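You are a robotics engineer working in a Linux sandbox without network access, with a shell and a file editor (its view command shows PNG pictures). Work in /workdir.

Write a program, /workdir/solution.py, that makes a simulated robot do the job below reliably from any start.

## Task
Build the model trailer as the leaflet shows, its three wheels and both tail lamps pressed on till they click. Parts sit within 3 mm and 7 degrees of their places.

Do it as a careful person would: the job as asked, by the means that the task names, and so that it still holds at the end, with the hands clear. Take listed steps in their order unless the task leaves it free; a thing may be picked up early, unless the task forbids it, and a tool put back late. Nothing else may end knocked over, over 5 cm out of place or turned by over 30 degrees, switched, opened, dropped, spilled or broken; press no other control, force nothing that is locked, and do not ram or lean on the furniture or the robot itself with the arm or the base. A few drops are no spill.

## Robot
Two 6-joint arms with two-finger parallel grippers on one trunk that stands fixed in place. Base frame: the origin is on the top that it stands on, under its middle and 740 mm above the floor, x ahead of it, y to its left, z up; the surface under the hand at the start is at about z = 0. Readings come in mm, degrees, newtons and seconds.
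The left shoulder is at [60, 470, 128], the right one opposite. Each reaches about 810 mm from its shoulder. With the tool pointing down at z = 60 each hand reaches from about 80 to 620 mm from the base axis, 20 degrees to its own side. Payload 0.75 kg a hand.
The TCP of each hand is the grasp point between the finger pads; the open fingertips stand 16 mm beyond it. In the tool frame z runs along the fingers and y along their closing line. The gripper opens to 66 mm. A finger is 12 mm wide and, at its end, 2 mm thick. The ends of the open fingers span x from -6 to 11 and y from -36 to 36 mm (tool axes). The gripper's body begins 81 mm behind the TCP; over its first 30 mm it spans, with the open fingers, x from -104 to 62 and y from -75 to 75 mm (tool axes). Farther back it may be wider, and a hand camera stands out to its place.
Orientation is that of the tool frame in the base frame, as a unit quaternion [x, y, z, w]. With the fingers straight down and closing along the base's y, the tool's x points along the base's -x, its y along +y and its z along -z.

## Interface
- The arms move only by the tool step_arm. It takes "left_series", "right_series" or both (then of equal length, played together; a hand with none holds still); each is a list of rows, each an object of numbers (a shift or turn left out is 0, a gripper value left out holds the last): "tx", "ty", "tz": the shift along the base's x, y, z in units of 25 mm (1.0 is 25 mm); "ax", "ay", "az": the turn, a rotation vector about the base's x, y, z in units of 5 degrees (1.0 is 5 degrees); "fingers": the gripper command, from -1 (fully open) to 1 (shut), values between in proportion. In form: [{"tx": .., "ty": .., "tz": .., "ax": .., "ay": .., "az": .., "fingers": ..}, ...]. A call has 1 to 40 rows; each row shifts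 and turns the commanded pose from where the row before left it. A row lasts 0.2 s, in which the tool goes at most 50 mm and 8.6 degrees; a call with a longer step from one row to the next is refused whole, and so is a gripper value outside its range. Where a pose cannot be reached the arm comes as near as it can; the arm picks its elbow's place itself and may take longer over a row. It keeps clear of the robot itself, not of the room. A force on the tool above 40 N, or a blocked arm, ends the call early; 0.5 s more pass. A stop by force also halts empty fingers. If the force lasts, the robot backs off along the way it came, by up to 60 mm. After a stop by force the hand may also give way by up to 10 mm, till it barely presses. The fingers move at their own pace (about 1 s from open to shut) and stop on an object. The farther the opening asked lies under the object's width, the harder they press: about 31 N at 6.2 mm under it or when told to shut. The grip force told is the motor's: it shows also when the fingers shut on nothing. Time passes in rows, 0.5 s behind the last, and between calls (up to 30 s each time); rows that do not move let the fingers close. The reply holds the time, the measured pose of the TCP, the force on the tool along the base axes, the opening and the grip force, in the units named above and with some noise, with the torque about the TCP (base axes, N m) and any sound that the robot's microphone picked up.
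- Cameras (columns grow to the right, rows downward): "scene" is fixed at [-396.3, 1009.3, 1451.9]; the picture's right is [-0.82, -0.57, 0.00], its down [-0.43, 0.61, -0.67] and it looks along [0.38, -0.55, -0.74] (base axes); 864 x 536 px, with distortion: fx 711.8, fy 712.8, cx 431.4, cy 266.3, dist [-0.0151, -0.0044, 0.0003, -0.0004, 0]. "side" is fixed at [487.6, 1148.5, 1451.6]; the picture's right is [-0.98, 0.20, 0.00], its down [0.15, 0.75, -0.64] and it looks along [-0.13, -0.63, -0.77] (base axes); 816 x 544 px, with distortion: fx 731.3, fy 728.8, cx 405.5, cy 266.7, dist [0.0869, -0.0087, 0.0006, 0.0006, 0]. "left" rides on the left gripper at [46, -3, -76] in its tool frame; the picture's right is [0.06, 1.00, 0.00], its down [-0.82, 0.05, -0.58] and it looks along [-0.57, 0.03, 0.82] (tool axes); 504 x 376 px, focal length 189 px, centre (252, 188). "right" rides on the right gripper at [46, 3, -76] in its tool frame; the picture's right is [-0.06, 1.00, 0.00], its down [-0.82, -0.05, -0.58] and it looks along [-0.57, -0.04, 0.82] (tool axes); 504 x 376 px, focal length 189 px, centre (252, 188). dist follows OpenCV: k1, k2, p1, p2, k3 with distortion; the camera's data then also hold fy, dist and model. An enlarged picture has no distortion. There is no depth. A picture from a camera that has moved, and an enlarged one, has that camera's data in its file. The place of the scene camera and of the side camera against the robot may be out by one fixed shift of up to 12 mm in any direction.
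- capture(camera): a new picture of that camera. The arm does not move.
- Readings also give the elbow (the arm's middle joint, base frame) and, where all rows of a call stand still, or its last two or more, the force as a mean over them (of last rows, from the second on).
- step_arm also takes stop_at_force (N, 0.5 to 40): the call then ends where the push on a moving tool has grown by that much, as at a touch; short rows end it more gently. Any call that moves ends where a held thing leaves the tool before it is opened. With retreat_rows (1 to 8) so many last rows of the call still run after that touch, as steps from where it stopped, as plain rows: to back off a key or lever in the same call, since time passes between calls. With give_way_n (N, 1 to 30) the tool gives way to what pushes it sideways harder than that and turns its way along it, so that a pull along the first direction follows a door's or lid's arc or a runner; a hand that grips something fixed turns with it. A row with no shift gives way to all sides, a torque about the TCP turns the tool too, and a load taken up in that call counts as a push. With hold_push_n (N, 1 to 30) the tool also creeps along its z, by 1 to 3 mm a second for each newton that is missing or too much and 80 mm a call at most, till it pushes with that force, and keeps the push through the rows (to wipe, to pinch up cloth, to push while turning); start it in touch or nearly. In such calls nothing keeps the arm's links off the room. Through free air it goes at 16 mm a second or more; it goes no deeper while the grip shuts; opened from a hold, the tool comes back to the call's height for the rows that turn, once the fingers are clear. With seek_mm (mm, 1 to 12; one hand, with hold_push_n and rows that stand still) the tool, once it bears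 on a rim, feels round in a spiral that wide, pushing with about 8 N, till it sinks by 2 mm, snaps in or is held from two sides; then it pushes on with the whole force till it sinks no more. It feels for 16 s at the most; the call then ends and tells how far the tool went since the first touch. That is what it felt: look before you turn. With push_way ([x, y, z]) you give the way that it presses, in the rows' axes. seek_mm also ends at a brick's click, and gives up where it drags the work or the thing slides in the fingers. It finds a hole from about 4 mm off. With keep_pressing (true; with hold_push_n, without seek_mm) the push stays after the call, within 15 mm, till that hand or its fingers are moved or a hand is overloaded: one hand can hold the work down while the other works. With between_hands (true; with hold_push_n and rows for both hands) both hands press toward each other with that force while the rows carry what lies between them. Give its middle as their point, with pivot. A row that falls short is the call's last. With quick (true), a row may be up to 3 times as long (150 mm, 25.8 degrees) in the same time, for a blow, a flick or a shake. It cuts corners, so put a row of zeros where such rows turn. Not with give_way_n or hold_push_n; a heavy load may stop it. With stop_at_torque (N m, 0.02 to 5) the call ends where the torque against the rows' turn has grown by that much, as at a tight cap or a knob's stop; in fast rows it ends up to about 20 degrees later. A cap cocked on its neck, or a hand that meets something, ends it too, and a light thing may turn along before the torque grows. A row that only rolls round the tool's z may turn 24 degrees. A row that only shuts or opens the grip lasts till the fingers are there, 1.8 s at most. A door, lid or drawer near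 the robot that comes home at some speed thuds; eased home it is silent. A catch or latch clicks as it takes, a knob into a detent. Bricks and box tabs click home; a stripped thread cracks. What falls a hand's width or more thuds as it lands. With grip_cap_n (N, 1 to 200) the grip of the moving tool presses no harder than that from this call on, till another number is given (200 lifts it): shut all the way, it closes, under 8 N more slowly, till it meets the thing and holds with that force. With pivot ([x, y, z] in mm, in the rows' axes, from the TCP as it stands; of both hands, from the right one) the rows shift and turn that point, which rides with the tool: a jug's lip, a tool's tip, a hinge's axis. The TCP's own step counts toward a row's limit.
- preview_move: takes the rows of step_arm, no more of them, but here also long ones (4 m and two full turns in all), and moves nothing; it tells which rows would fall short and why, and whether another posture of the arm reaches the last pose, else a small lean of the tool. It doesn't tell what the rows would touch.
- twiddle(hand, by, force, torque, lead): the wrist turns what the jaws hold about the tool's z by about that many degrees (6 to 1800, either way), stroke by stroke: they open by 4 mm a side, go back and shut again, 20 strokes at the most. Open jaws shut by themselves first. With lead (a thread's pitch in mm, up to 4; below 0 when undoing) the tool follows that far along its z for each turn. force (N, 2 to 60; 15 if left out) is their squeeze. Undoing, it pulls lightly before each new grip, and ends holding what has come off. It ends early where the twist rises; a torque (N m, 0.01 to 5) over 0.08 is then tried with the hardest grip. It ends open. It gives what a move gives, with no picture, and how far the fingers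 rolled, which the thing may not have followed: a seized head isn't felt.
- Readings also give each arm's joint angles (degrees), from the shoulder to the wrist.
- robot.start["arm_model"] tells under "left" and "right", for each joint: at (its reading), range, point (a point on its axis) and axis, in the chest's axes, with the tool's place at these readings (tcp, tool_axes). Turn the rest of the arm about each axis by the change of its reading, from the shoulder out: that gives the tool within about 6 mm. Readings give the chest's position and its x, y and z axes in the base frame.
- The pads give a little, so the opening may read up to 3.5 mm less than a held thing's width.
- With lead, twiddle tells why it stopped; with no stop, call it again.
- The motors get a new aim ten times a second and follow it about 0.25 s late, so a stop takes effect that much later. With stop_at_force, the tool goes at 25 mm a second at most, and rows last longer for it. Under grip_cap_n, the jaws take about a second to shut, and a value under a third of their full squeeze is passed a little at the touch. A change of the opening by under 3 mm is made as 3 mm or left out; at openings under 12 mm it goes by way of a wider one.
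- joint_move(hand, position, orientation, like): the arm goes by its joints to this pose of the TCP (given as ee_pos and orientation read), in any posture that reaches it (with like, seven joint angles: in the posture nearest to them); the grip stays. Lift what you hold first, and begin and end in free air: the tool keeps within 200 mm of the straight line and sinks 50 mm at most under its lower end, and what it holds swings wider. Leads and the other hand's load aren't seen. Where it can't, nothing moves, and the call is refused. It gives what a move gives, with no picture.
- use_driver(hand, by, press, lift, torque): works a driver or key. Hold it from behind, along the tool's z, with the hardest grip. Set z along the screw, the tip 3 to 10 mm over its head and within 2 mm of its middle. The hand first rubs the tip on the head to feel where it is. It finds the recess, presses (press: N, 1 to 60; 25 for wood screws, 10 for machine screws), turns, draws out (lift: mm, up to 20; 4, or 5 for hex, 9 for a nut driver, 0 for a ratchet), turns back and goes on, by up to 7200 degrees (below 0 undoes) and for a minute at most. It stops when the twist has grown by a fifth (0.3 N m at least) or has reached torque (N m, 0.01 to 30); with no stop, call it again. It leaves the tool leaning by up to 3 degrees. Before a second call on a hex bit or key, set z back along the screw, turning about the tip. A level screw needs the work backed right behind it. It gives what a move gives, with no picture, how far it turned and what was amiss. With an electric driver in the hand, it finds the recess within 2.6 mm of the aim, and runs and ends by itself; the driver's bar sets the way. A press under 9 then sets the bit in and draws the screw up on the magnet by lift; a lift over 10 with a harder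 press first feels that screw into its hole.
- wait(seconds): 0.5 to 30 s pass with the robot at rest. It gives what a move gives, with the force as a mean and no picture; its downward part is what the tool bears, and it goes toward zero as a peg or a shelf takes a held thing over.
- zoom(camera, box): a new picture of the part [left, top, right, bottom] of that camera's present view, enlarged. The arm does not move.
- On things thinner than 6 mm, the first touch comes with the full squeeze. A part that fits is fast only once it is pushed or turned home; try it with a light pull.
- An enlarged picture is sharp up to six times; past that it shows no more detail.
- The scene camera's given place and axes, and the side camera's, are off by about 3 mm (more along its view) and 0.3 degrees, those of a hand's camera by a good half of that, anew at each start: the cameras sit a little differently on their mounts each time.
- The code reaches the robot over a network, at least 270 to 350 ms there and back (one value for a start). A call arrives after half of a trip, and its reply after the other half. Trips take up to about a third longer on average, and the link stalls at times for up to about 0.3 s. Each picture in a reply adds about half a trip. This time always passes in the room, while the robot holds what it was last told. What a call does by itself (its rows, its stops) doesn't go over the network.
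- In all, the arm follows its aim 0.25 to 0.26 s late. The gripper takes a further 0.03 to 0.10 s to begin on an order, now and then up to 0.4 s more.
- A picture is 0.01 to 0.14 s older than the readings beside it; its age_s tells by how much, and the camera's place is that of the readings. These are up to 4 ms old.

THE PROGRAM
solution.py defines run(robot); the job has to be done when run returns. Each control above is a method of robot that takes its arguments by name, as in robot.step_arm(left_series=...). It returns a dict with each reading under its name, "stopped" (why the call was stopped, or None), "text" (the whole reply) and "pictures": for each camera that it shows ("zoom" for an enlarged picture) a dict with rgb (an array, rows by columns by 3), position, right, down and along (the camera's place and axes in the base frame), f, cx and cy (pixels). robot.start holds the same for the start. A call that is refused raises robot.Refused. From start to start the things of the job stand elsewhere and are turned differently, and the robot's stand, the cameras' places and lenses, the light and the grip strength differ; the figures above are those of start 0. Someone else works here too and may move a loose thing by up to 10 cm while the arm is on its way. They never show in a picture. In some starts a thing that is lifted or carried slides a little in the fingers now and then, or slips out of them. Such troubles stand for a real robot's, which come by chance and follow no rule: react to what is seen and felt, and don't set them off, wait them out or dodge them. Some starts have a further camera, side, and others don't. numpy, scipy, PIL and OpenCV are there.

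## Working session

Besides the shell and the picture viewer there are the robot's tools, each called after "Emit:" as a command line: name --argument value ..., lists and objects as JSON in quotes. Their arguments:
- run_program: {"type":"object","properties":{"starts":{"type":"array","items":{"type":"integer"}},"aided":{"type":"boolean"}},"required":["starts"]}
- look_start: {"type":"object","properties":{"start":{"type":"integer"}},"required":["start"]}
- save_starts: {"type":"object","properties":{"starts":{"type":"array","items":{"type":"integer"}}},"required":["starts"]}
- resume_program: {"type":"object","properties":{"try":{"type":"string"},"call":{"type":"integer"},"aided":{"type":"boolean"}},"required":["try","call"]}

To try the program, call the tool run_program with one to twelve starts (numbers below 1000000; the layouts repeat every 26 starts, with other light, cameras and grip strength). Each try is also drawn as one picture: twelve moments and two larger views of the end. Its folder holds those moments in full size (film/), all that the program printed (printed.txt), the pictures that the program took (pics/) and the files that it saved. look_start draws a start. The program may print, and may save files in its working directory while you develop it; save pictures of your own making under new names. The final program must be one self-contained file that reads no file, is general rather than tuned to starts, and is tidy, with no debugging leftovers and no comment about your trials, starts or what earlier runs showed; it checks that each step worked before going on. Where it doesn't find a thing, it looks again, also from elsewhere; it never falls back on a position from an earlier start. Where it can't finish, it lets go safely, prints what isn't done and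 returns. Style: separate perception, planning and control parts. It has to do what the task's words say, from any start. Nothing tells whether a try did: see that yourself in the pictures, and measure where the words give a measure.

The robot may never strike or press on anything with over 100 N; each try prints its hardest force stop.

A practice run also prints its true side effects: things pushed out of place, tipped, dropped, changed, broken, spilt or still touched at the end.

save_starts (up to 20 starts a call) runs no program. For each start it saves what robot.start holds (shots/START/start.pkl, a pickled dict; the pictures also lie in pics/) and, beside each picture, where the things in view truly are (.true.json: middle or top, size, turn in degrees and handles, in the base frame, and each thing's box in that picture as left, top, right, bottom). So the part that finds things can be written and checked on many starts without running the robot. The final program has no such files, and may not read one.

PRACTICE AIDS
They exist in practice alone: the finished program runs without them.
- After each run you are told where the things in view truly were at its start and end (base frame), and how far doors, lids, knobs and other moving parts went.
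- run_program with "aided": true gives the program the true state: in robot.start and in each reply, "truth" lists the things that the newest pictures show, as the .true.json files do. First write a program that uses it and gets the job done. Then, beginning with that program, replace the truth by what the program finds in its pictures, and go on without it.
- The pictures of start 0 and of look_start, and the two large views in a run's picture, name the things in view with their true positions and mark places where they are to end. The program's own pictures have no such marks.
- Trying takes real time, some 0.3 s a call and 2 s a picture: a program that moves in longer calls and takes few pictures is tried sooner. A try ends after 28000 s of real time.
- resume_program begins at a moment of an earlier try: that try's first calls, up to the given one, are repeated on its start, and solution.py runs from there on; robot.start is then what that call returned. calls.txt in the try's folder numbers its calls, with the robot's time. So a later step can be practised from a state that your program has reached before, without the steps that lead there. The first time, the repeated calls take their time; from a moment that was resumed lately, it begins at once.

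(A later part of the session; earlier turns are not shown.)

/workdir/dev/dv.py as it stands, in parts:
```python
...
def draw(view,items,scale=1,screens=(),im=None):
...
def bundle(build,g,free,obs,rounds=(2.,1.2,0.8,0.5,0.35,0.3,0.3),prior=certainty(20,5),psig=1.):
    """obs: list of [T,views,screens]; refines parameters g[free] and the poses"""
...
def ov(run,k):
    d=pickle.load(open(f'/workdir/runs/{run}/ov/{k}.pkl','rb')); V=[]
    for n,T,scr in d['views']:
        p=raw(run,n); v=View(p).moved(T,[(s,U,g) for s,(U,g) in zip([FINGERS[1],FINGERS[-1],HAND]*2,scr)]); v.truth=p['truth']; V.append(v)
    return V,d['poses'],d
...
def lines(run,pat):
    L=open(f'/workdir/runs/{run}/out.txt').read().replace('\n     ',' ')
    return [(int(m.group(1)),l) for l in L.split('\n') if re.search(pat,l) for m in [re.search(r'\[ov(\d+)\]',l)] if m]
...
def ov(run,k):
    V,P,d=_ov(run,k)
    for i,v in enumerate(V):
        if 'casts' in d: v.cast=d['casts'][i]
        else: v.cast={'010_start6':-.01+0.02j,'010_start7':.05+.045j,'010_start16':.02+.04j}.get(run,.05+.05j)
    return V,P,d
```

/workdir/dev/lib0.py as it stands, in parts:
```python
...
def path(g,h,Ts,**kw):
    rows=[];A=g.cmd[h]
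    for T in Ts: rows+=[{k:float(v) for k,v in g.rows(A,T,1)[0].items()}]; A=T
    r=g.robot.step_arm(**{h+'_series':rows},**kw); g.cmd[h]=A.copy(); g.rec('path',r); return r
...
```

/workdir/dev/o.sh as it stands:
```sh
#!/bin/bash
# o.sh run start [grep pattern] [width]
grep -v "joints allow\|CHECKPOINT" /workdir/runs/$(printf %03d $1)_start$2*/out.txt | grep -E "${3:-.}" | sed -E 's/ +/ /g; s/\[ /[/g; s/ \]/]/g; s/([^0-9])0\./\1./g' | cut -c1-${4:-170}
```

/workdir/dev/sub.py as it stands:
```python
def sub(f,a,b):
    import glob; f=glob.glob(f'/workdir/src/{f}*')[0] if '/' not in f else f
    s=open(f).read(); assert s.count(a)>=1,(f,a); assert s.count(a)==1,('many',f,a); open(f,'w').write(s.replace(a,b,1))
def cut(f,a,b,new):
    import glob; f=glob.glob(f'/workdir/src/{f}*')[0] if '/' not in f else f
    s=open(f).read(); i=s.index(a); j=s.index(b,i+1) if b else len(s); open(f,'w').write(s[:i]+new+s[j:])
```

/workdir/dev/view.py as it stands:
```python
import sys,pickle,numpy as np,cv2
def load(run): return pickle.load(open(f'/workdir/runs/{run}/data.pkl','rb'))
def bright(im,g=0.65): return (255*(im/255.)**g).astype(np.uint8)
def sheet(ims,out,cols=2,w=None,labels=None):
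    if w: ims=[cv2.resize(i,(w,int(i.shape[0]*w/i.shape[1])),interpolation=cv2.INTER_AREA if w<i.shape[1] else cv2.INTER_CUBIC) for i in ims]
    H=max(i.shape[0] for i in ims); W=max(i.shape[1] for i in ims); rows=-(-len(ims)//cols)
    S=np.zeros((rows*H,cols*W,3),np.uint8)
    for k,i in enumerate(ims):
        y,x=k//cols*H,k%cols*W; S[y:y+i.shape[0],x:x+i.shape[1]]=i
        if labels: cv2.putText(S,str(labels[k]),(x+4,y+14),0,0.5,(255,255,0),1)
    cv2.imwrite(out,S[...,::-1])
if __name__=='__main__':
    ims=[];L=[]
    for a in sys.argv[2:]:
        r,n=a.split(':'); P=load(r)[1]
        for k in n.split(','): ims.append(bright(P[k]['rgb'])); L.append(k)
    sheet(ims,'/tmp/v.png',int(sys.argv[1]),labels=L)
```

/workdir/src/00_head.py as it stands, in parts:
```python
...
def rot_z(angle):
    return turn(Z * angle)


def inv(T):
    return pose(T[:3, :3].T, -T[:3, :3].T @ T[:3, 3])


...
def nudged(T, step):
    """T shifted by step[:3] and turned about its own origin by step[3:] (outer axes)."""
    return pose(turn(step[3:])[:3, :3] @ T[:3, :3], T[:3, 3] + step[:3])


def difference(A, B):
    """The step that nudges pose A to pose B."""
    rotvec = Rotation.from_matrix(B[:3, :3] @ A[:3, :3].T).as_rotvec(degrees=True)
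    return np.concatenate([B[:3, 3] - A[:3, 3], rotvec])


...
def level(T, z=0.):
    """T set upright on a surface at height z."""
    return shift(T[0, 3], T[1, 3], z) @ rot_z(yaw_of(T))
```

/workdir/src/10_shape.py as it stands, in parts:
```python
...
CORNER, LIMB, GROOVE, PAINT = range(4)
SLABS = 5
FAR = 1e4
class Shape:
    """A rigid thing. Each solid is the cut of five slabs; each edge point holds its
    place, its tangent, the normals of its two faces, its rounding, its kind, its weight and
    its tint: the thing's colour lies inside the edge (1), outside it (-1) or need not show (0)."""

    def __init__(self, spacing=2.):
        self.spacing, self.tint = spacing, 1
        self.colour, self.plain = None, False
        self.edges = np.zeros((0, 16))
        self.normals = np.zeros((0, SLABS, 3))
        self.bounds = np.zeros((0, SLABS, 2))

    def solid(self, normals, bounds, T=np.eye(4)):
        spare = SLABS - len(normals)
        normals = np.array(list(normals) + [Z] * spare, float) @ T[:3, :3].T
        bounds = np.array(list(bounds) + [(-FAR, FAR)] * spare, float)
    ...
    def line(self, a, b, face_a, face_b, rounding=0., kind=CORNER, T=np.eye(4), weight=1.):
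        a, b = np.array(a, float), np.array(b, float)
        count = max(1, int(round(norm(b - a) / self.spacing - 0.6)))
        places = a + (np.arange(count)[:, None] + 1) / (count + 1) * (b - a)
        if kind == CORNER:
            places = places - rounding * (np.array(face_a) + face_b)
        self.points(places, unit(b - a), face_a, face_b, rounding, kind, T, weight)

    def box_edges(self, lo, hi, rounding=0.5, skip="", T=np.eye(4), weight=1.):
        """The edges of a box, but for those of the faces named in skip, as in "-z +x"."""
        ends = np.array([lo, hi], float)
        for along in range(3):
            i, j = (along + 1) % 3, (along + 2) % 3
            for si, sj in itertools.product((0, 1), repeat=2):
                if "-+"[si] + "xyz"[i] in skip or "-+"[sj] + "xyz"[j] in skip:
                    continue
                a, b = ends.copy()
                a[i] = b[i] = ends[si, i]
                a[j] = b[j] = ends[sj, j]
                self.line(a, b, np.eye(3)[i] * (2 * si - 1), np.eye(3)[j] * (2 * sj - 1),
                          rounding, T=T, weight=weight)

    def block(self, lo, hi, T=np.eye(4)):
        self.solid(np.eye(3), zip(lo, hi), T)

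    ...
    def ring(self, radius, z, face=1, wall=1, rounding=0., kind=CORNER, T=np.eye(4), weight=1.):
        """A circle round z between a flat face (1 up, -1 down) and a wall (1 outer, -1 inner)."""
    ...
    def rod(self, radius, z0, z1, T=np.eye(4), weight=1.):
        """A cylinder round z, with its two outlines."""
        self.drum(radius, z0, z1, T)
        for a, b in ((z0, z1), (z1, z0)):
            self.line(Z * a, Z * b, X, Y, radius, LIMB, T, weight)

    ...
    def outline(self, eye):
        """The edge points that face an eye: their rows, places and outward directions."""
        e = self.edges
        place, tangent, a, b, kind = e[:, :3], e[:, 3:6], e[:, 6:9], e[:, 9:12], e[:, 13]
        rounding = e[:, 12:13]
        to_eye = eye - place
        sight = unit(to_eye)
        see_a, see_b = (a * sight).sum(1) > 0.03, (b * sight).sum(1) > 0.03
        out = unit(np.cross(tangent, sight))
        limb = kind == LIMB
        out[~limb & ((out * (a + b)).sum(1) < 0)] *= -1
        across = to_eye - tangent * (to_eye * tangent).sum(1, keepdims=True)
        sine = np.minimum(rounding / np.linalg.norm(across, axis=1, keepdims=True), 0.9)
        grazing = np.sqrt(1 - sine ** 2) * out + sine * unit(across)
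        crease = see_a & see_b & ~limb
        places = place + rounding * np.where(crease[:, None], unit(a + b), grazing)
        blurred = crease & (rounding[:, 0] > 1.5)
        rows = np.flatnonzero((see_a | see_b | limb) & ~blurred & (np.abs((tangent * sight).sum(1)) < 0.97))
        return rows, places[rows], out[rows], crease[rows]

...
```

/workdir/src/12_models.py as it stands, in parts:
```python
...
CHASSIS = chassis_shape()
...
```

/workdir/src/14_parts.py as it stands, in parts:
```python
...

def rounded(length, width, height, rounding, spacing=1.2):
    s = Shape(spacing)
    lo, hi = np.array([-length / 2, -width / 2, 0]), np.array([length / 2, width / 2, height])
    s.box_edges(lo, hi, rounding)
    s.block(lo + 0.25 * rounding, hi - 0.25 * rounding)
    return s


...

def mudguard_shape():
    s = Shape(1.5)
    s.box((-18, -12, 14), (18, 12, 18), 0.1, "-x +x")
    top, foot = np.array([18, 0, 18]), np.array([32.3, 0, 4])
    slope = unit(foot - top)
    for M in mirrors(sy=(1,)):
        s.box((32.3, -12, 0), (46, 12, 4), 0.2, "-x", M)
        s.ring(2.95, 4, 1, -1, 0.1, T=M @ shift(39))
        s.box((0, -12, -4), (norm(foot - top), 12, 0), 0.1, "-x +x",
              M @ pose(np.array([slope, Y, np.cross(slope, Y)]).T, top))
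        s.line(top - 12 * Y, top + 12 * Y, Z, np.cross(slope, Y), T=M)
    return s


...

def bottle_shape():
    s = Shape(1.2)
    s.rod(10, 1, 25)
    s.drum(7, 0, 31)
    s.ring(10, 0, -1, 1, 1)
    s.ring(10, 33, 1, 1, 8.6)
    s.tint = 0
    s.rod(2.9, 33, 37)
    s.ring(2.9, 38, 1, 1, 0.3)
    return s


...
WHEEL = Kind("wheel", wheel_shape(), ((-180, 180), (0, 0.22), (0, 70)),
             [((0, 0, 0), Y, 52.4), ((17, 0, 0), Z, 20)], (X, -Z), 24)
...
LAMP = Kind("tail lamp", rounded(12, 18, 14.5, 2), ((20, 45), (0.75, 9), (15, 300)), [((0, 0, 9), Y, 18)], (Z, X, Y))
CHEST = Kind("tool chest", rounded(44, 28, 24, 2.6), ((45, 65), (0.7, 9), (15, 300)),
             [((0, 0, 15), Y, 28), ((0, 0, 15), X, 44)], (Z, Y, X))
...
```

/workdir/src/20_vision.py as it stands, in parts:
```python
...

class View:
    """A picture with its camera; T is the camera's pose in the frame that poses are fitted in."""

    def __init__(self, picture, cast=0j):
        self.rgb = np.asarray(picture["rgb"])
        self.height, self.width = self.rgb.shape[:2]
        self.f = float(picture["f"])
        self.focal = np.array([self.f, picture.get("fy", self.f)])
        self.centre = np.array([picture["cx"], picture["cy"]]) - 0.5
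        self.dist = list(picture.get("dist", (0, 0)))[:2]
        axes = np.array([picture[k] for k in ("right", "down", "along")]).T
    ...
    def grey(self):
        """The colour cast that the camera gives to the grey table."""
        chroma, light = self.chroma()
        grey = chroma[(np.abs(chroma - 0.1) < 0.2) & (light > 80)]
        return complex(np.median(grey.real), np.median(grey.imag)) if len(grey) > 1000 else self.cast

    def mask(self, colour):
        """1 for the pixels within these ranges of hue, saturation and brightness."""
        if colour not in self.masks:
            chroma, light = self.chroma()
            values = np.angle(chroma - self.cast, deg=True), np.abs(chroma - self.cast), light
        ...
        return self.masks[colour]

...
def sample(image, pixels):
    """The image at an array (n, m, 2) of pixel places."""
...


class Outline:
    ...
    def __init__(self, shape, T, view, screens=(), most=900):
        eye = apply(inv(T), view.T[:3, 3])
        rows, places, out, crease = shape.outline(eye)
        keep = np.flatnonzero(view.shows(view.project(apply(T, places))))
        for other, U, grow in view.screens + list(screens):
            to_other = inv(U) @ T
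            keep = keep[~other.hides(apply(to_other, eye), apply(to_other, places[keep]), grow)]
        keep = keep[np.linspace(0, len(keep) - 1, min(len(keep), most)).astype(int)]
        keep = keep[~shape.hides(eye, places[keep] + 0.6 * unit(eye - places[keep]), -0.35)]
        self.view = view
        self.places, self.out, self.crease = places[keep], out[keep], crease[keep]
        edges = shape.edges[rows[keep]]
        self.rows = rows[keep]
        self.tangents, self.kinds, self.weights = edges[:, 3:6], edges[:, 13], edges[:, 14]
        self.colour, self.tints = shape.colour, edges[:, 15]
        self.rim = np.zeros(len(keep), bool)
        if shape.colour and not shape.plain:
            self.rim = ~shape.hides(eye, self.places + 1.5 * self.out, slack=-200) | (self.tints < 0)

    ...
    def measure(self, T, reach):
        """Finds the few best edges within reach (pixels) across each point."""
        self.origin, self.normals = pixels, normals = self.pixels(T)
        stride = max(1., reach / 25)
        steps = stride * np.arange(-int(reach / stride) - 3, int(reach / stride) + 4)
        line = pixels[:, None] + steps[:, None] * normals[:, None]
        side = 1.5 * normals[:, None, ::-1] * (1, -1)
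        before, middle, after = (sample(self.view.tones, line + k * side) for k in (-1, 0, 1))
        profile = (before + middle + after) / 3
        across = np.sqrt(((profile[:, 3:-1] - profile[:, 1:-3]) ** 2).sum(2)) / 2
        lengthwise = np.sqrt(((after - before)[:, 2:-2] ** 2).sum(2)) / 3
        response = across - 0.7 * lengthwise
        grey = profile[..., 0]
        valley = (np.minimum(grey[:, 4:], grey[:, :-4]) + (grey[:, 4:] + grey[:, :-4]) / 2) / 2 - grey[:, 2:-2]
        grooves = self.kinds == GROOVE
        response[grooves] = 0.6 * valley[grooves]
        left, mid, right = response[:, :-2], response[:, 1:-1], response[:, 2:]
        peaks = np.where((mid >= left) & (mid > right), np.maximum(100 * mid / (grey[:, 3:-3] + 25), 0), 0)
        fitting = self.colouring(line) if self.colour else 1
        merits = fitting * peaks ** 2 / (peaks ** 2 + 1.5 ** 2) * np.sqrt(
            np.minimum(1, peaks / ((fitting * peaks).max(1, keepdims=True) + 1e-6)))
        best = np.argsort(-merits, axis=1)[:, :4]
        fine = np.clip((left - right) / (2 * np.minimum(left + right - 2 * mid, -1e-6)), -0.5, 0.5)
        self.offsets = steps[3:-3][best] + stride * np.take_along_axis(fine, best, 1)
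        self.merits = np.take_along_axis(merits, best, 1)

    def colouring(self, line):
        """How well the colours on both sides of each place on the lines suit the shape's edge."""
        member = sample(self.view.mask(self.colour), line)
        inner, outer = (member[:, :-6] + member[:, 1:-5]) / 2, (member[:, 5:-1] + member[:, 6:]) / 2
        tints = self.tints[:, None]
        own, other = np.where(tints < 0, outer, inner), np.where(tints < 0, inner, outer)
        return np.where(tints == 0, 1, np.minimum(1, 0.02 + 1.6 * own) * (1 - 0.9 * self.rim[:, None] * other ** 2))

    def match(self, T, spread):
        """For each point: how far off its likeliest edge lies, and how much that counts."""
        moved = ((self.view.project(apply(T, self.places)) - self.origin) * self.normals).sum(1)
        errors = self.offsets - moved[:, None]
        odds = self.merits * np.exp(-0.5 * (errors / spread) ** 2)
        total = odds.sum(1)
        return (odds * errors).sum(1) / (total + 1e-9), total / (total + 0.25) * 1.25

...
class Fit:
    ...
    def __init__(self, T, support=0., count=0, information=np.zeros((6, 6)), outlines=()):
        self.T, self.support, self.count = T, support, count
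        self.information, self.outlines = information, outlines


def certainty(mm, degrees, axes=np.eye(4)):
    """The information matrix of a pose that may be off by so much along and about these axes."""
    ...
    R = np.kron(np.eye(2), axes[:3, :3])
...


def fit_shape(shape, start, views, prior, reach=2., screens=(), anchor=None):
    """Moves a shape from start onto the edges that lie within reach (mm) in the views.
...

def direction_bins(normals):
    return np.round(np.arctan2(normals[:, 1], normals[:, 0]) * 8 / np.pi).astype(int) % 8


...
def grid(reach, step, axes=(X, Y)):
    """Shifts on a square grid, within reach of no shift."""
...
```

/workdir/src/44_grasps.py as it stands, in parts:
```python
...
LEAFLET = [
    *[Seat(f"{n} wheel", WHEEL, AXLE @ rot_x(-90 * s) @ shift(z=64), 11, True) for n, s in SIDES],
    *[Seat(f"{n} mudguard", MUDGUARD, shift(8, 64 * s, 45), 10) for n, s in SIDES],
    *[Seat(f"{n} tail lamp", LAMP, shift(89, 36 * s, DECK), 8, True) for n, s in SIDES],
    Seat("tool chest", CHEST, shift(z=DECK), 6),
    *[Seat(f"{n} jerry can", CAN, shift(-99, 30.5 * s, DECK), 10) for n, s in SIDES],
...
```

View /tmp/v.png

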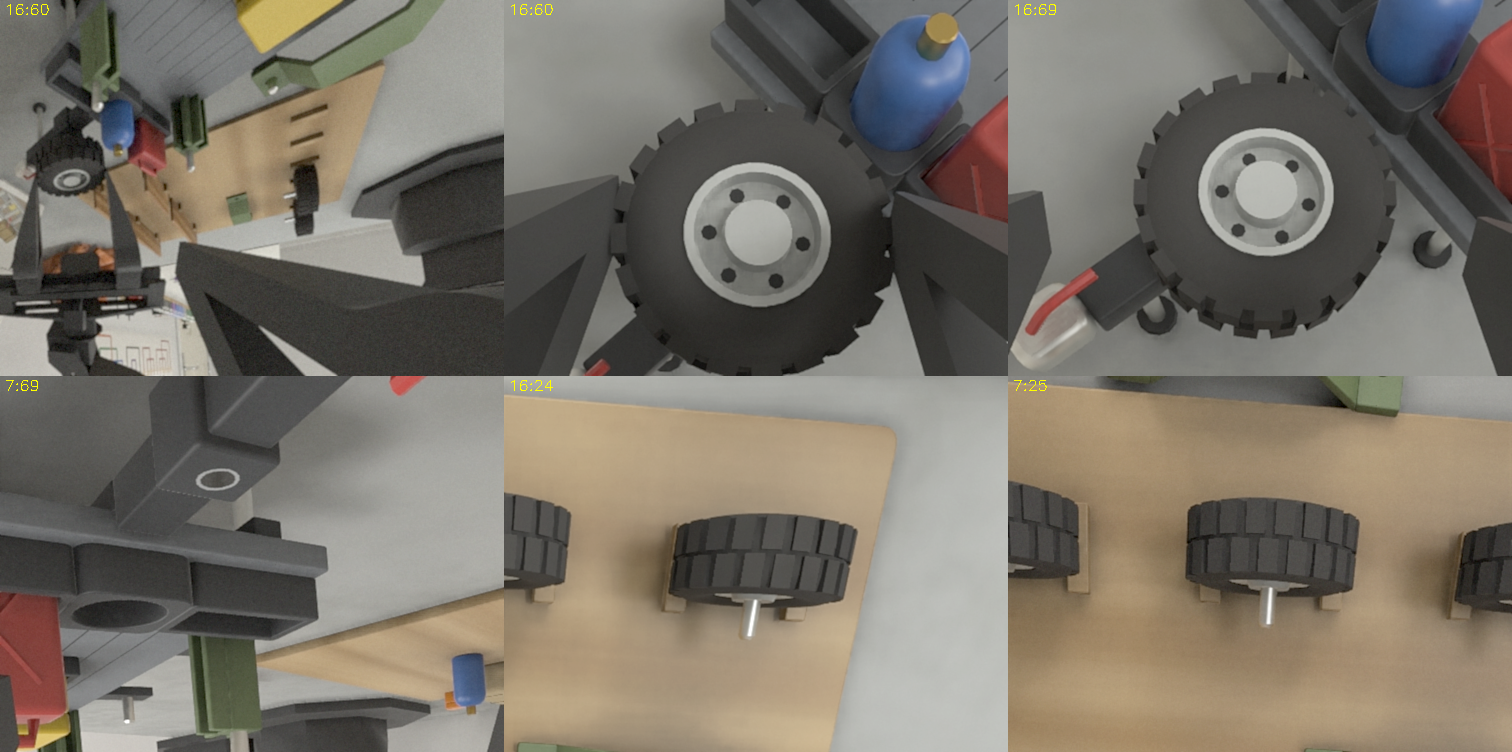

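```bash
cd /workdir; dev/o.sh 10 16 | grep -A16 -E "ov66\]" | grep -v gauge | cut -c1-150; cat > /tmp/a.py <<'E'
exec(open('/workdir/dev/dv.py').read())
def build(g):
    s = Shape(1.5); s.colour=WHEEL.colour
    s.rod(g['R'], -8.5, 8.5, weight=0.5)
    for face in (1, -1): s.ring(g['R'], face * g['h'], face, 1, 0.1, weight=0.3)
    s.tint=-1
    s.ring(g['r1'],10,kind=PAINT,weight=2); s.ring(g['r0'],-g['z0'],-1,kind=PAINT)
    s.tint=0
    s.ring(g['r2'],10,kind=PAINT); s.ring(g['rb'],g['zb'],kind=PAINT)
    s.rod(2, -20, -11, weight=2); s.ring(2, -21, -1, 1, 0.5)
    return s
g=dict(R=26.2,h=9,r1=13.4,r0=13.4,z0=10,r2=11.8,rb=5.8,zb=10)
obs=[]
for run,k in (('010_start16',58),('010_start6',63),('010_start7',58),('010_start16',24),('010_start16',25),('010_start7',24),('010_start7',25),('010_start6',24)):
    V,P,d=ov(run,k); T=P[0].copy(); e=V[0].T[:3,3]; T[:3,3]=e+(T[:3,3]-e)*(32.5-e[2])/(T[2,3]-e[2])
    pr=certainty((20,20,0.4),(2,2,20)); T=fit_shape(build(g),T,V,pr,6).T
    obs.append([T,V,(),pr,T.copy()]); obs[-1][4][2,3]=32.5
for run,k in (('010_start16',60),('010_start16',62),('010_start16',69),('010_start7',60),('010_start7',62)):
    V,P,d=ov(run,k); T=fit_shape(build(g),P[1],V,certainty(10,5),8).T; obs.append([T,V,()])
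g=bundle(build,g,['h','r1','r0','r2','rb','zb'],obs,psig=1)
g=bundle(build,g,list(g),obs,psig=1)
print([round(o[0][2,3],1) for o in obs])
sheet([draw(o[1][-1],[(build(g),o[0])]) for o in [obs[i] for i in (1,2,3,8,10,11)]],'/tmp/v.png',3)
V,P,d=ov('010_start16',69); print(difference(np.eye(4),inv(P[0]@LEAFLET[10].T)@obs[10][0]))
E
python /tmp/a.py
```

```text
 inhand [-.4 -.08 .19 -.1 -.93 -.09] mono [.06 .8 1.69 1.21 -.8 -.01] off [-.09 1.6 23.23 -1.09 1.51 -.49] [ov66]
#196 371s down [-2.81 -3.26 15.34 .23 -.1 -.33] [.2 -.3 9.4]
 inhand [-1.28 .19 -.39 .14 -3.53 .15] mono [-.33 -.18 .26 -3.71 1.93 .16] off [3.11 .28 14.16 -2.54 2.82 -.36] [ov67]
#200 376s push 8 [.23 .19 -9.27 -.8 .17 .07] [-2.8 3.5 11.1] 50.40
#201 379s push 14 [1.38 -.03 -.79 -.51 -.16 .24] [-.9 4.2 15.] 50.40
#202 381s push 20 [4.38 2.8 -5.96 -.44 . .7] [-1.3 8. 21.3] 50.10
#203 384s push 26 [.78 -.53 -1. -.66 -.18 -.1] [-2.7 10.5 27.2] 49.90
 inhand [-1.2 1.28 1.5 .1 .56 .1] mono [1.08 -.35 3.55 -2.06 .46 .03] off [-2.37 -6.41 2.54 1.97 -.27 4.23] [ov68]
#210 391s PLACED spare wheel .86 .22 [.14 -.77 .32 -2.31 -.34 .02] [ov69]
#211 394s === plan left side board [. . -1.] 4
#213 398s pick long board .97 [-.74 -.01 -1. -. . .6] [ov70]
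#217 405s gripped 2.80 4 miss [.34 -.09 1.41 .19 .08 -.08] moved [-1.02 .07 -.64 .23 .41 -.17]
#220 412s track right .87 [.44 -.45 -.05 -.02 -.03 -.07] [ov71]
 inhand [2.91 .09 -1.57 .25 -.07 .02] mono [3.16 .75 -.62 -.29 1.78 .05] off [2.44 -1.08 39.64 -.11 .19 .04] [ov72]
h=8.91, r1=12.92, r0=13.26?, r2=12.85, rb=6.10, zb=9.37
R=25.86, h=8.93, r1=13.02, r0=8.62?, z0=9.53, r2=13.02, rb=6.20, zb=9.45
[np.float64(32.5), np.float64(32.0), np.float64(32.9), np.float64(32.6), np.float64(32.5), np.float64(32.5), np.float64(32.5), np.float64(32.6), np.float64(69.0), np.float64(73.3), np.float64(66.9), np.float64(75.8), np.float64(81.7)]
[ -5.39 -10.83   9.8   -4.63   6.48  -0.09]
```

View /tmp/v.png

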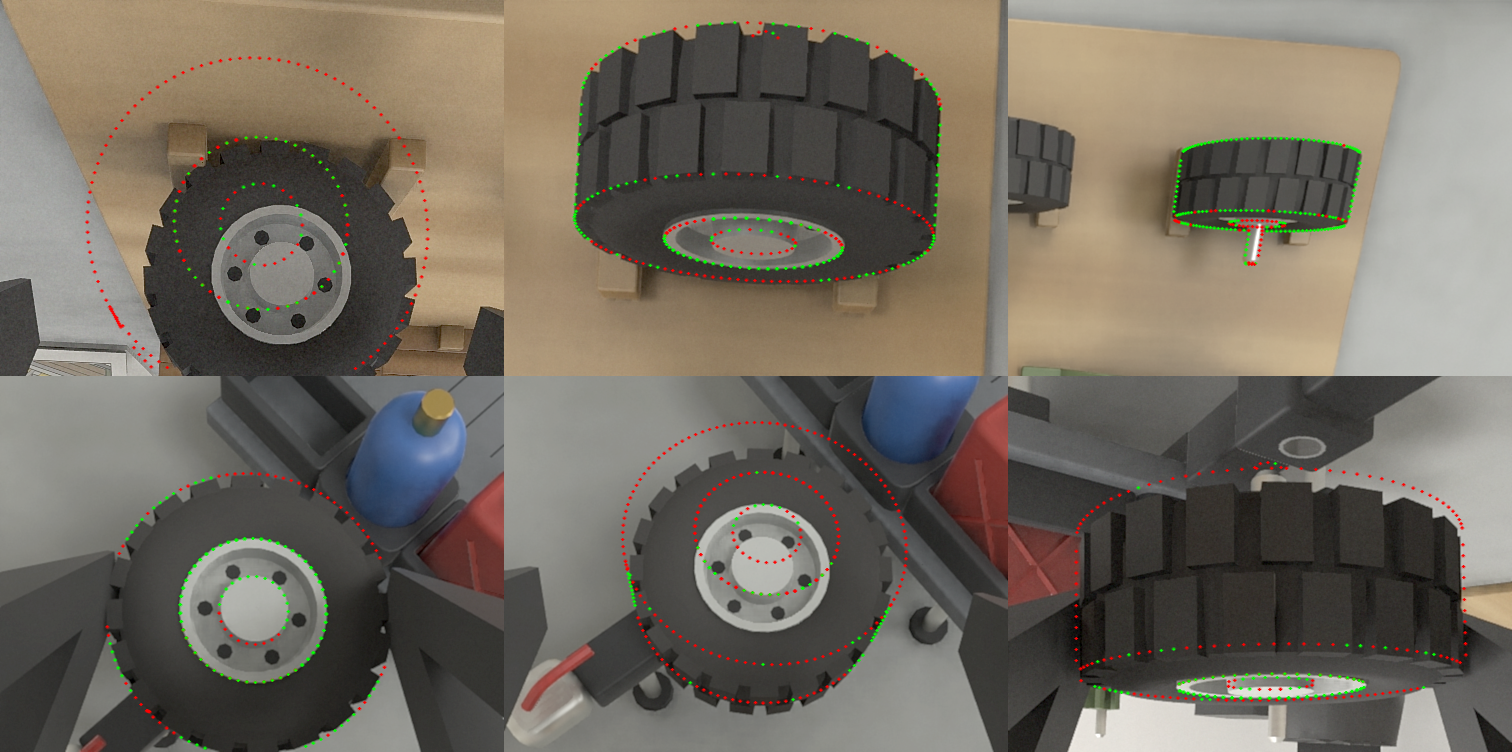

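```bash
cd /workdir; cat > /tmp/e.py <<'E'
import sys; sys.path.insert(0,'/workdir/dev')
from sub import *
sub('10','''    its tint: the thing's colour lies inside the edge (1), outside it (-1) or need not show (0)."""

    def __init__(self, spacing=2.):
        self.spacing, self.tint = spacing, 1
''','''    its tint, which tells the colour inside the edge. A smooth thing shows no creases."""

    def __init__(self, spacing=2., smooth=False):
        self.spacing, self.smooth, self.tint = spacing, smooth, OWN
''')
sub('10','SLABS = 5','OWN, ANY, STEEL, STEEL_IN_OWN = range(4)\nSLABS = 5')
sub('10','blurred = crease & (rounding[:, 0] > 1.5)','blurred = crease & (kind == CORNER) & self.smooth')
sub('10','''                a, b = ends.copy()
''','''                a, b = ends[0] + rounding, ends[1] - rounding
''')
sub('20',' | (self.tints < 0)','')
cut('20','    def colouring(','    def match(','''    def colouring(self, line):
        """How well the colours on both sides of each place on the lines suit the shape's edge."""
        def sides(colour):
            member = sample(self.view.mask(colour), line)
            return (member[:, :-6] + member[:, 1:-5]) / 2, (member[:, 5:-1] + member[:, 6:]) / 2

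        inner, outer = sides(self.colour)
        steel = sides(STEEL_GREY)[0] if (self.tints >= STEEL).any() else 0
        own = np.minimum(1, 1.6 * inner) * (1 - 0.9 * self.rim[:, None] * outer ** 2)
        return np.clip(np.choose(self.tints.astype(int)[:, None], (own, 1, 1.6 * steel, 2.5 * steel * outer)), 0.02, 1)

''')
sub('20','''

class View:''','''STEEL_GREY = (-180, 180), (0, 0.25), (70, 300)


class View:''')
cut('14','def rounded(','def mudguard_shape','''def rounded(length, width, height, rounding, seam=None):
    s = Shape(1.2, smooth=True)
    lo, hi = np.array([-length / 2, -width / 2, 0]), np.array([length / 2, width / 2, height])
    s.box_edges(lo, hi, rounding)
    s.block(lo + 0.25 * rounding, hi - 0.25 * rounding)
    for T in (np.eye(4), rot_z(180)) if seam else ():
        s.line((hi[0], lo[1] + rounding, seam), (hi[0], hi[1] - rounding, seam), X, X, kind=GROOVE, T=T, weight=0.5)
        s.line((lo[0] + rounding, hi[1], seam), (hi[0] - rounding, hi[1], seam), Y, Y, kind=GROOVE, T=T, weight=0.5)
    return s


def wheel_shape():
    s = Shape(1.5, smooth=True)
    s.rod(26, -9, 9, weight=0.7)
    for face in (1, -1):
        s.ring(26, face * 9, face, 1, 0.1, weight=0.4)
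    s.tint = STEEL_IN_OWN
    s.ring(13, 10, kind=PAINT, weight=2)
    s.tint, s.spacing = STEEL, 0.7
    s.rod(2, -20.5, -10.5, weight=1.5)
    s.ring(2, -21, -1, 1, 0.5)
    return s


''')
sub('14','''def bottle_shape():
    s = Shape(1.2)''','''def bottle_shape():
    s = Shape(1.2, smooth=True)''')
sub('20','''        valley = (np.minimum(grey[:, 4:], grey[:, :-4]) + (grey[:, 4:] + grey[:, :-4]) / 2) / 2 - grey[:, 2:-2]
''','''        valley = np.abs((grey[:, 4:] + grey[:, :-4]) / 2 - grey[:, 2:-2]) - np.abs(grey[:, 4:] - grey[:, :-4]) / 4
''')
sub('20','def direction_bins','''def seek_shape(shape, start, views, prior, steps, good=0.8, screens=()):
    """The best fit from start or, failing a good one, from start nudged by each of these steps."""
    best = fit_shape(shape, start, views, prior, 2.5, screens)
    for step in [np.zeros(6), *steps]:
        if best.support > good:
            break
        best = max(best, fit_shape(shape, nudged(start, step), views, prior, 6, screens), key=lambda f: f.score)
    return best


def direction_bins''')
sub('20','''        self.information, self.outlines = information, outlines
''','''        self.information, self.outlines = information, outlines
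        self.score = support * count / (count + 10)
''')
E
python /tmp/e.py; cat > /tmp/a.py <<'E'
exec(open('/workdir/dev/dv.py').read())
st=np.hstack([grid(9,6,(X,Y,Z)),np.zeros((19,3))])
ims=[];L=[]
for run,k,j in (('010_start16',58,0),('010_start6',63,0),('010_start7',58,0),('010_start16',24,0),('010_start7',25,0),('010_start16',60,1),('010_start16',69,1),('010_start7',60,1),('010_start7',41,1)):
    V,P,d=ov(run,k); sh=(LAMP if k==41 else WHEEL).shape
    f=seek_shape(sh,P[j],V,certainty(10,4),st,1); f=fit_shape(sh,f.T,V,certainty(10,5),2)
    print(run,k,'%.2f'%f.support,f.T[2],np.sqrt(np.diag(np.linalg.inv(f.information+certainty(10,10)))),*([difference(np.eye(4),inv(P[0]@LEAFLET[10].T)@f.T)[:3],(inv(P[0])@f.T)[:3,2]] if j else []))
    for v in V: ims.append(draw(v,[(sh,f.T)])); L.append(f'{run[9:]}:{k}')
sheet(ims,'/tmp/v.png',4,w=420,labels=L)
E
python /tmp/a.py
```

```text
010_start16 58 0.60 [-1.   -0.04 -0.01 33.21] [0.32 0.05 0.17 7.86 0.64 0.51]
010_start6 63 0.62 [-0.99  0.01 -0.14 32.55] [0.29 0.08 0.15 9.88 0.61 1.54]
010_start7 58 0.69 [-1.   -0.   -0.01 32.33] [0.08 0.05 0.23 9.98 0.18 0.28]
010_start16 24 0.62 [ 1.   -0.   -0.01 30.45] [0.17 0.37 1.08 9.99 0.3  0.29]
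010_start7 25 0.78 [ 1.    0.01 -0.02 25.63] [0.2  0.09 1.35 9.68 0.3  0.28]
010_start16 60 0.56 [ 0.06  0.06  1.   68.9 ] [0.09 0.1  0.13 0.65 0.78 4.47] [-4.05 -4.2  11.95] [-0.   -0.08  1.  ]
010_start16 69 0.49 [-0.09 -0.03  1.   56.66] [0.15 0.19 0.47 0.88 0.8  9.5 ] [ -5.84 -10.92  -0.46] [0.09 0.02 1.  ]
010_start7 60 0.55 [ 0.04 -0.07  1.   75.92] [0.13 0.17 0.05 0.28 0.27 1.05] [-6.06 -7.94 18.76] [-0.06  0.05  1.  ]
010_start7 41 0.97 [-0.08 -0.01  1.   65.76] [0.2  0.24 0.22 1.49 1.91 1.26] [241.17 -33.48   8.69] [-0.08 -0.01  1.  ]
```

View /tmp/v.png

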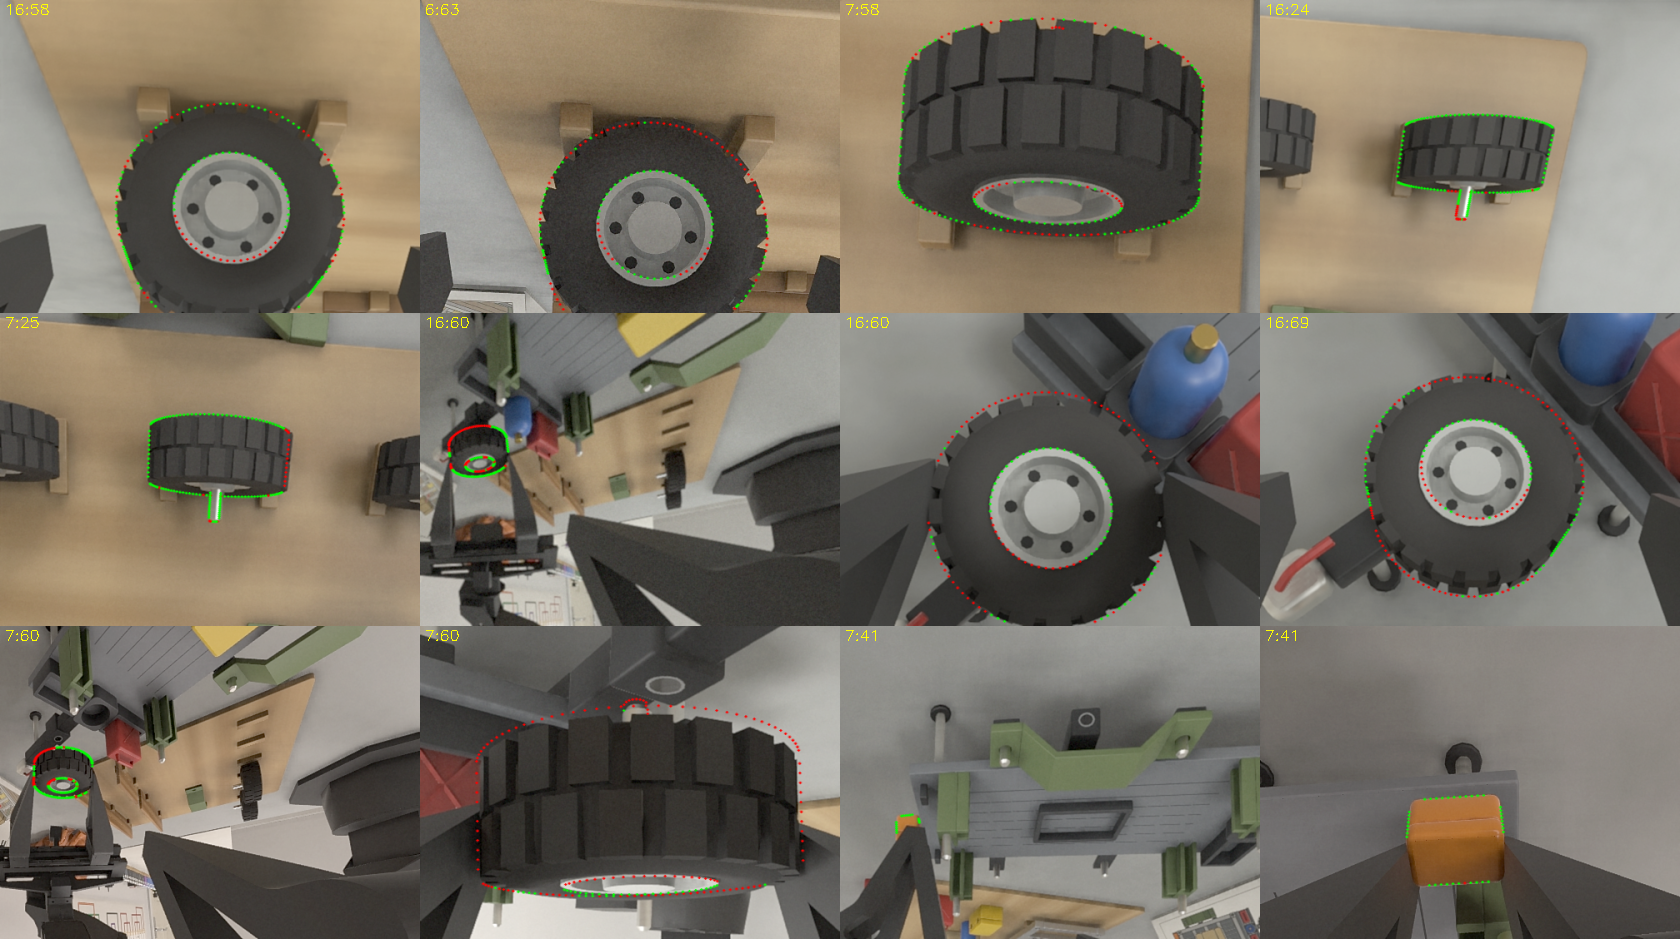

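```bash
cd /workdir; cat > /tmp/a.py <<'E'
exec(open('/workdir/dev/dv.py').read())
def build(g):
    s = Shape(1.5,True); s.colour=WHEEL.colour
    s.rod(g['R'], -7, 7, weight=0.7)
    for face in (1, -1): s.ring(g['R'], face * g['h'], face, 1, 0.1, weight=0.4)
    s.tint=STEEL_IN_OWN
    s.ring(g['r1'],g['z1'],1,weight=2); s.ring(g['r0'],g['z0'],-1,weight=2)
    s.tint, s.spacing = STEEL, 0.7
    s.rod(g['rs'], -20.5, -10.5, weight=1.5); s.ring(g['rs'], -g['ls'], -1, 1, 0.5)
    return s
g=dict(R=26.2,h=9,r1=13.1,z1=9.8,r0=13.3,z0=7.5,rs=2,ls=21)
st=np.hstack([grid(9,6,(X,Y,Z)),np.zeros((19,3))])
obs=[];Lb=[]
for run,k in (('010_start16',58),('010_start6',63),('010_start7',58),('010_start16',24),('010_start16',25),('010_start7',24),('010_start7',25),('010_start6',24)):
    V,P,d=ov(run,k); T=P[0].copy(); e=V[0].T[:3,3]; T[:3,3]=e+(T[:3,3]-e)*(32.5-e[2])/(T[2,3]-e[2])
    pr=certainty((20,20,0.4),(1,1,20)); T=seek_shape(build(g),T,V,pr,st*(1,1,0,0,0,0),1).T
    obs.append([T,V,(),pr,T.copy()]); obs[-1][4][2,3]=32.5
for run,k in (('010_start16',60),('010_start16',62),('010_start16',69),('010_start7',60),('010_start7',62)):
    V,P,d=ov(run,k); T=seek_shape(build(g),P[1],V,certainty(10,3),st,1).T; obs.append([T,V,()])
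for i in range(2):
    g=bundle(build,g,list(g),obs,psig=1)
    for o in obs: o[0]=seek_shape(build(g),o[0],o[1],o[3] if len(o)>3 else certainty(10,3),st/3*(1,1,len(o)==3,0,0,0),1).T
print([round(float(o[0][2,3]),1) for o in obs],[round(fit_shape(build(g),o[0],o[1],certainty(1,1),1).support,2).item() for o in obs])
sheet([draw(o[1][-1],[(build(g),o[0])]) for o in [obs[i] for i in (1,2,3,8,10,11)]],'/tmp/v.png',3)
E
python /tmp/a.py
```

```text
R=25.95, h=8.63, r1=13.25, z1=9.35, r0=13.21, z0=8.52, rs=1.58, ls=20.80
R=25.91, h=8.84, r1=13.26, z1=9.47, r0=13.32, z0=9.25, rs=0.61, ls=20.95
[33.2, 32.0, 32.9, 32.4, 32.4, 32.4, 32.4, 32.3, 68.4, 72.8, 57.0, 76.3, 82.2] [0.92, 0.9, 0.86, 0.51, 0.64, 0.5, 0.65, 0.56, 0.77, 0.84, 0.85, 0.8, 0.8]
```

View /tmp/v.png

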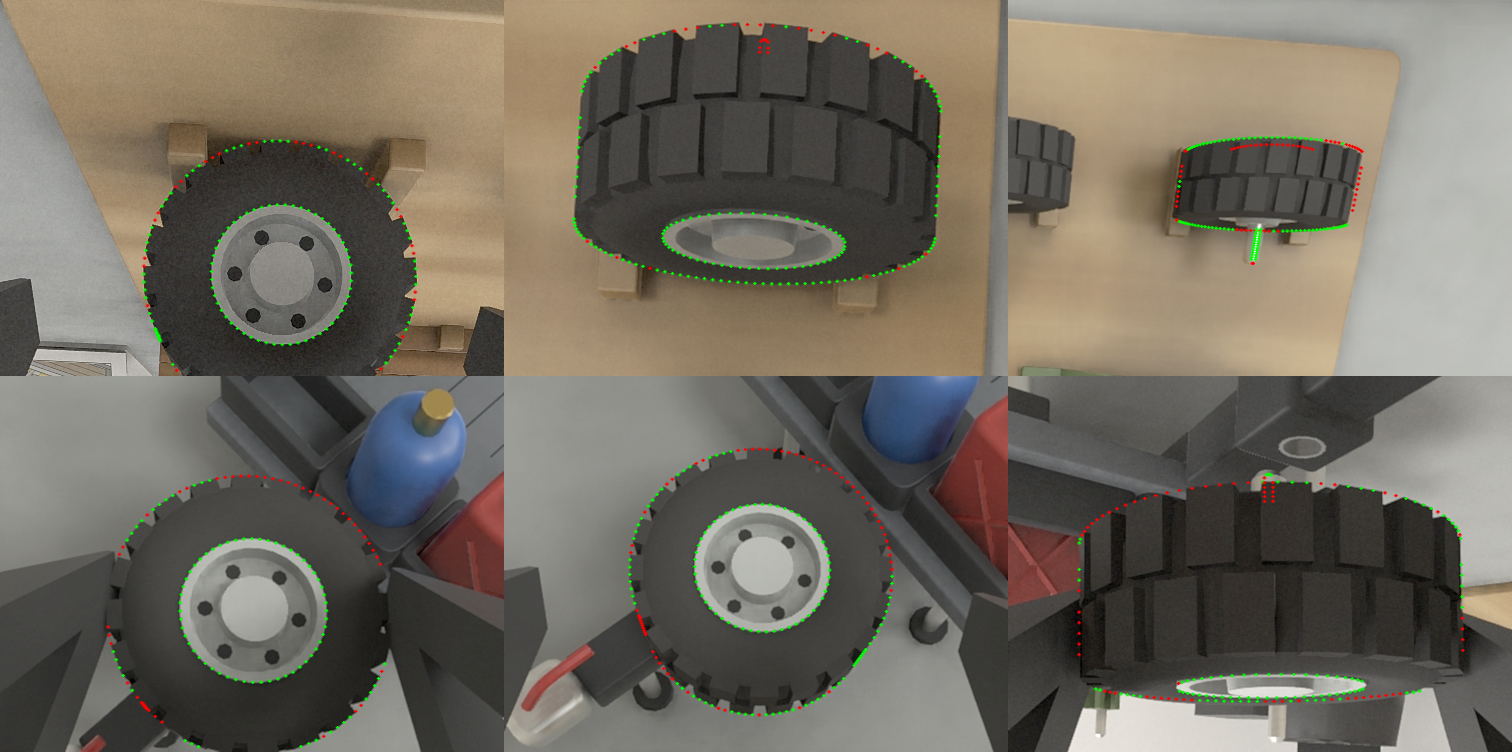

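```bash
cd /workdir; cat > /tmp/e.py <<'E'
import sys; sys.path.insert(0,'/workdir/dev')
from sub import *
sub('14','s.rod(26, -9, 9, weight=0.7)','s.rod(26.1, -9.2, 9.2)')
sub('14','s.ring(26, face * 9, face','s.ring(26, face * 8.9, face')
sub('14','s.ring(13, 10, kind=PAINT, weight=2)','s.ring(13.25, 9.4, kind=PAINT, weight=2)')
sub('14','''    s.tint, s.spacing = STEEL, 0.7
    s.rod(2, -20.5, -10.5, weight=1.5)''','''    s.tint = STEEL
    s.rod(2, -21, -12)''')
sub('20','''        steel = sides(STEEL_GREY)[0] if (self.tints >= STEEL).any() else 0
        own = np.minimum(1, 1.6 * inner) * (1 - 0.9 * self.rim[:, None] * outer ** 2)
        return np.clip(np.choose(self.tints.astype(int)[:, None], (own, 1, 1.6 * steel, 2.5 * steel * outer)), 0.02, 1)
''','''        steel, beyond = sides(STEEL_GREY) if (self.tints >= STEEL).any() else (0, 0)
        suits = (np.minimum(1, 1.6 * inner) * (1 - 0.9 * self.rim[:, None] * outer ** 2), 1,
                 np.minimum(1, 1.6 * steel) * (1 - 0.9 * beyond ** 2), np.minimum(1, 2.5 * steel * outer))
        return np.maximum(np.choose(self.tints.astype(int)[:, None], suits), 0.02)
''')
E
python /tmp/e.py; cat > /tmp/a.py <<'E'
exec(open('/workdir/dev/dv.py').read())
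st=np.hstack([grid(7,6,(X,Y,Z)),np.zeros((7,3))])
def tinted(s,k): s.colour=k.colour; s.plain=k.plain; return s
for kind,g,extra in ((LAMP,dict(l=12,w=18,h=14.5,r=2,s=8.5),[('010_start7',41,1),('010_start7',42,1)]),(CHEST,dict(l=44,w=28,h=24,r=2.6,s=16.5),[('010_start7',47,1),('010_start7',48,1),('010_start16',42,1)])):
    build=lambda g: tinted(rounded(g['l'],g['w'],g['h'],g['r'],g['s']),kind)
    obs=[]
    for run,k,j in extra+[(r,k,0) for r in ('010_start6','010_start7','010_start16') for k,l in lines(r,'(found|pick) '+kind.name)]:
        V,P,d=ov(run,k); scr=[(CHASSIS,P[0],0)] if j else []
        f=seek_shape(build(g),P[j],V,certainty(10,4 if j else (.3,.3,9)),st,1,scr)
        if f.support>0.7: obs.append([f.T,V,scr]+([] if j else [certainty((9,9,.4),(.2,.2,9)),level(f.T,6.3 if f.T[2,3]>3 else .3)]))
    g=bundle(build,g,list(g),obs,psig=1); print([round(fit_shape(build(g),o[0],o[1],certainty(1,1),1,o[2]).support,2).item() for o in obs])
ims=[];L=[]
for run,k in (('010_start7',72),('010_start16',78),('010_start7',84)):
    V,P,d=ov(run,k)
    for v in V: ims.append(bright(v.rgb)); L.append(k)
sheet(ims,'/tmp/v.png',3,labels=L)
E
python /tmp/a.py
```

```text
l=11.67?, w=17.86, h=15.32?, r=1.37?, s=10.36?
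[0.97, 0.98, 0.95, 0.96, 0.95, 0.99, 0.93]
l=44.09, w=28.02, h=24.31?, r=1.50?, s=18.58?
[0.95, 0.94, 0.98, 0.82, 0.98, 0.86, 0.97]
```

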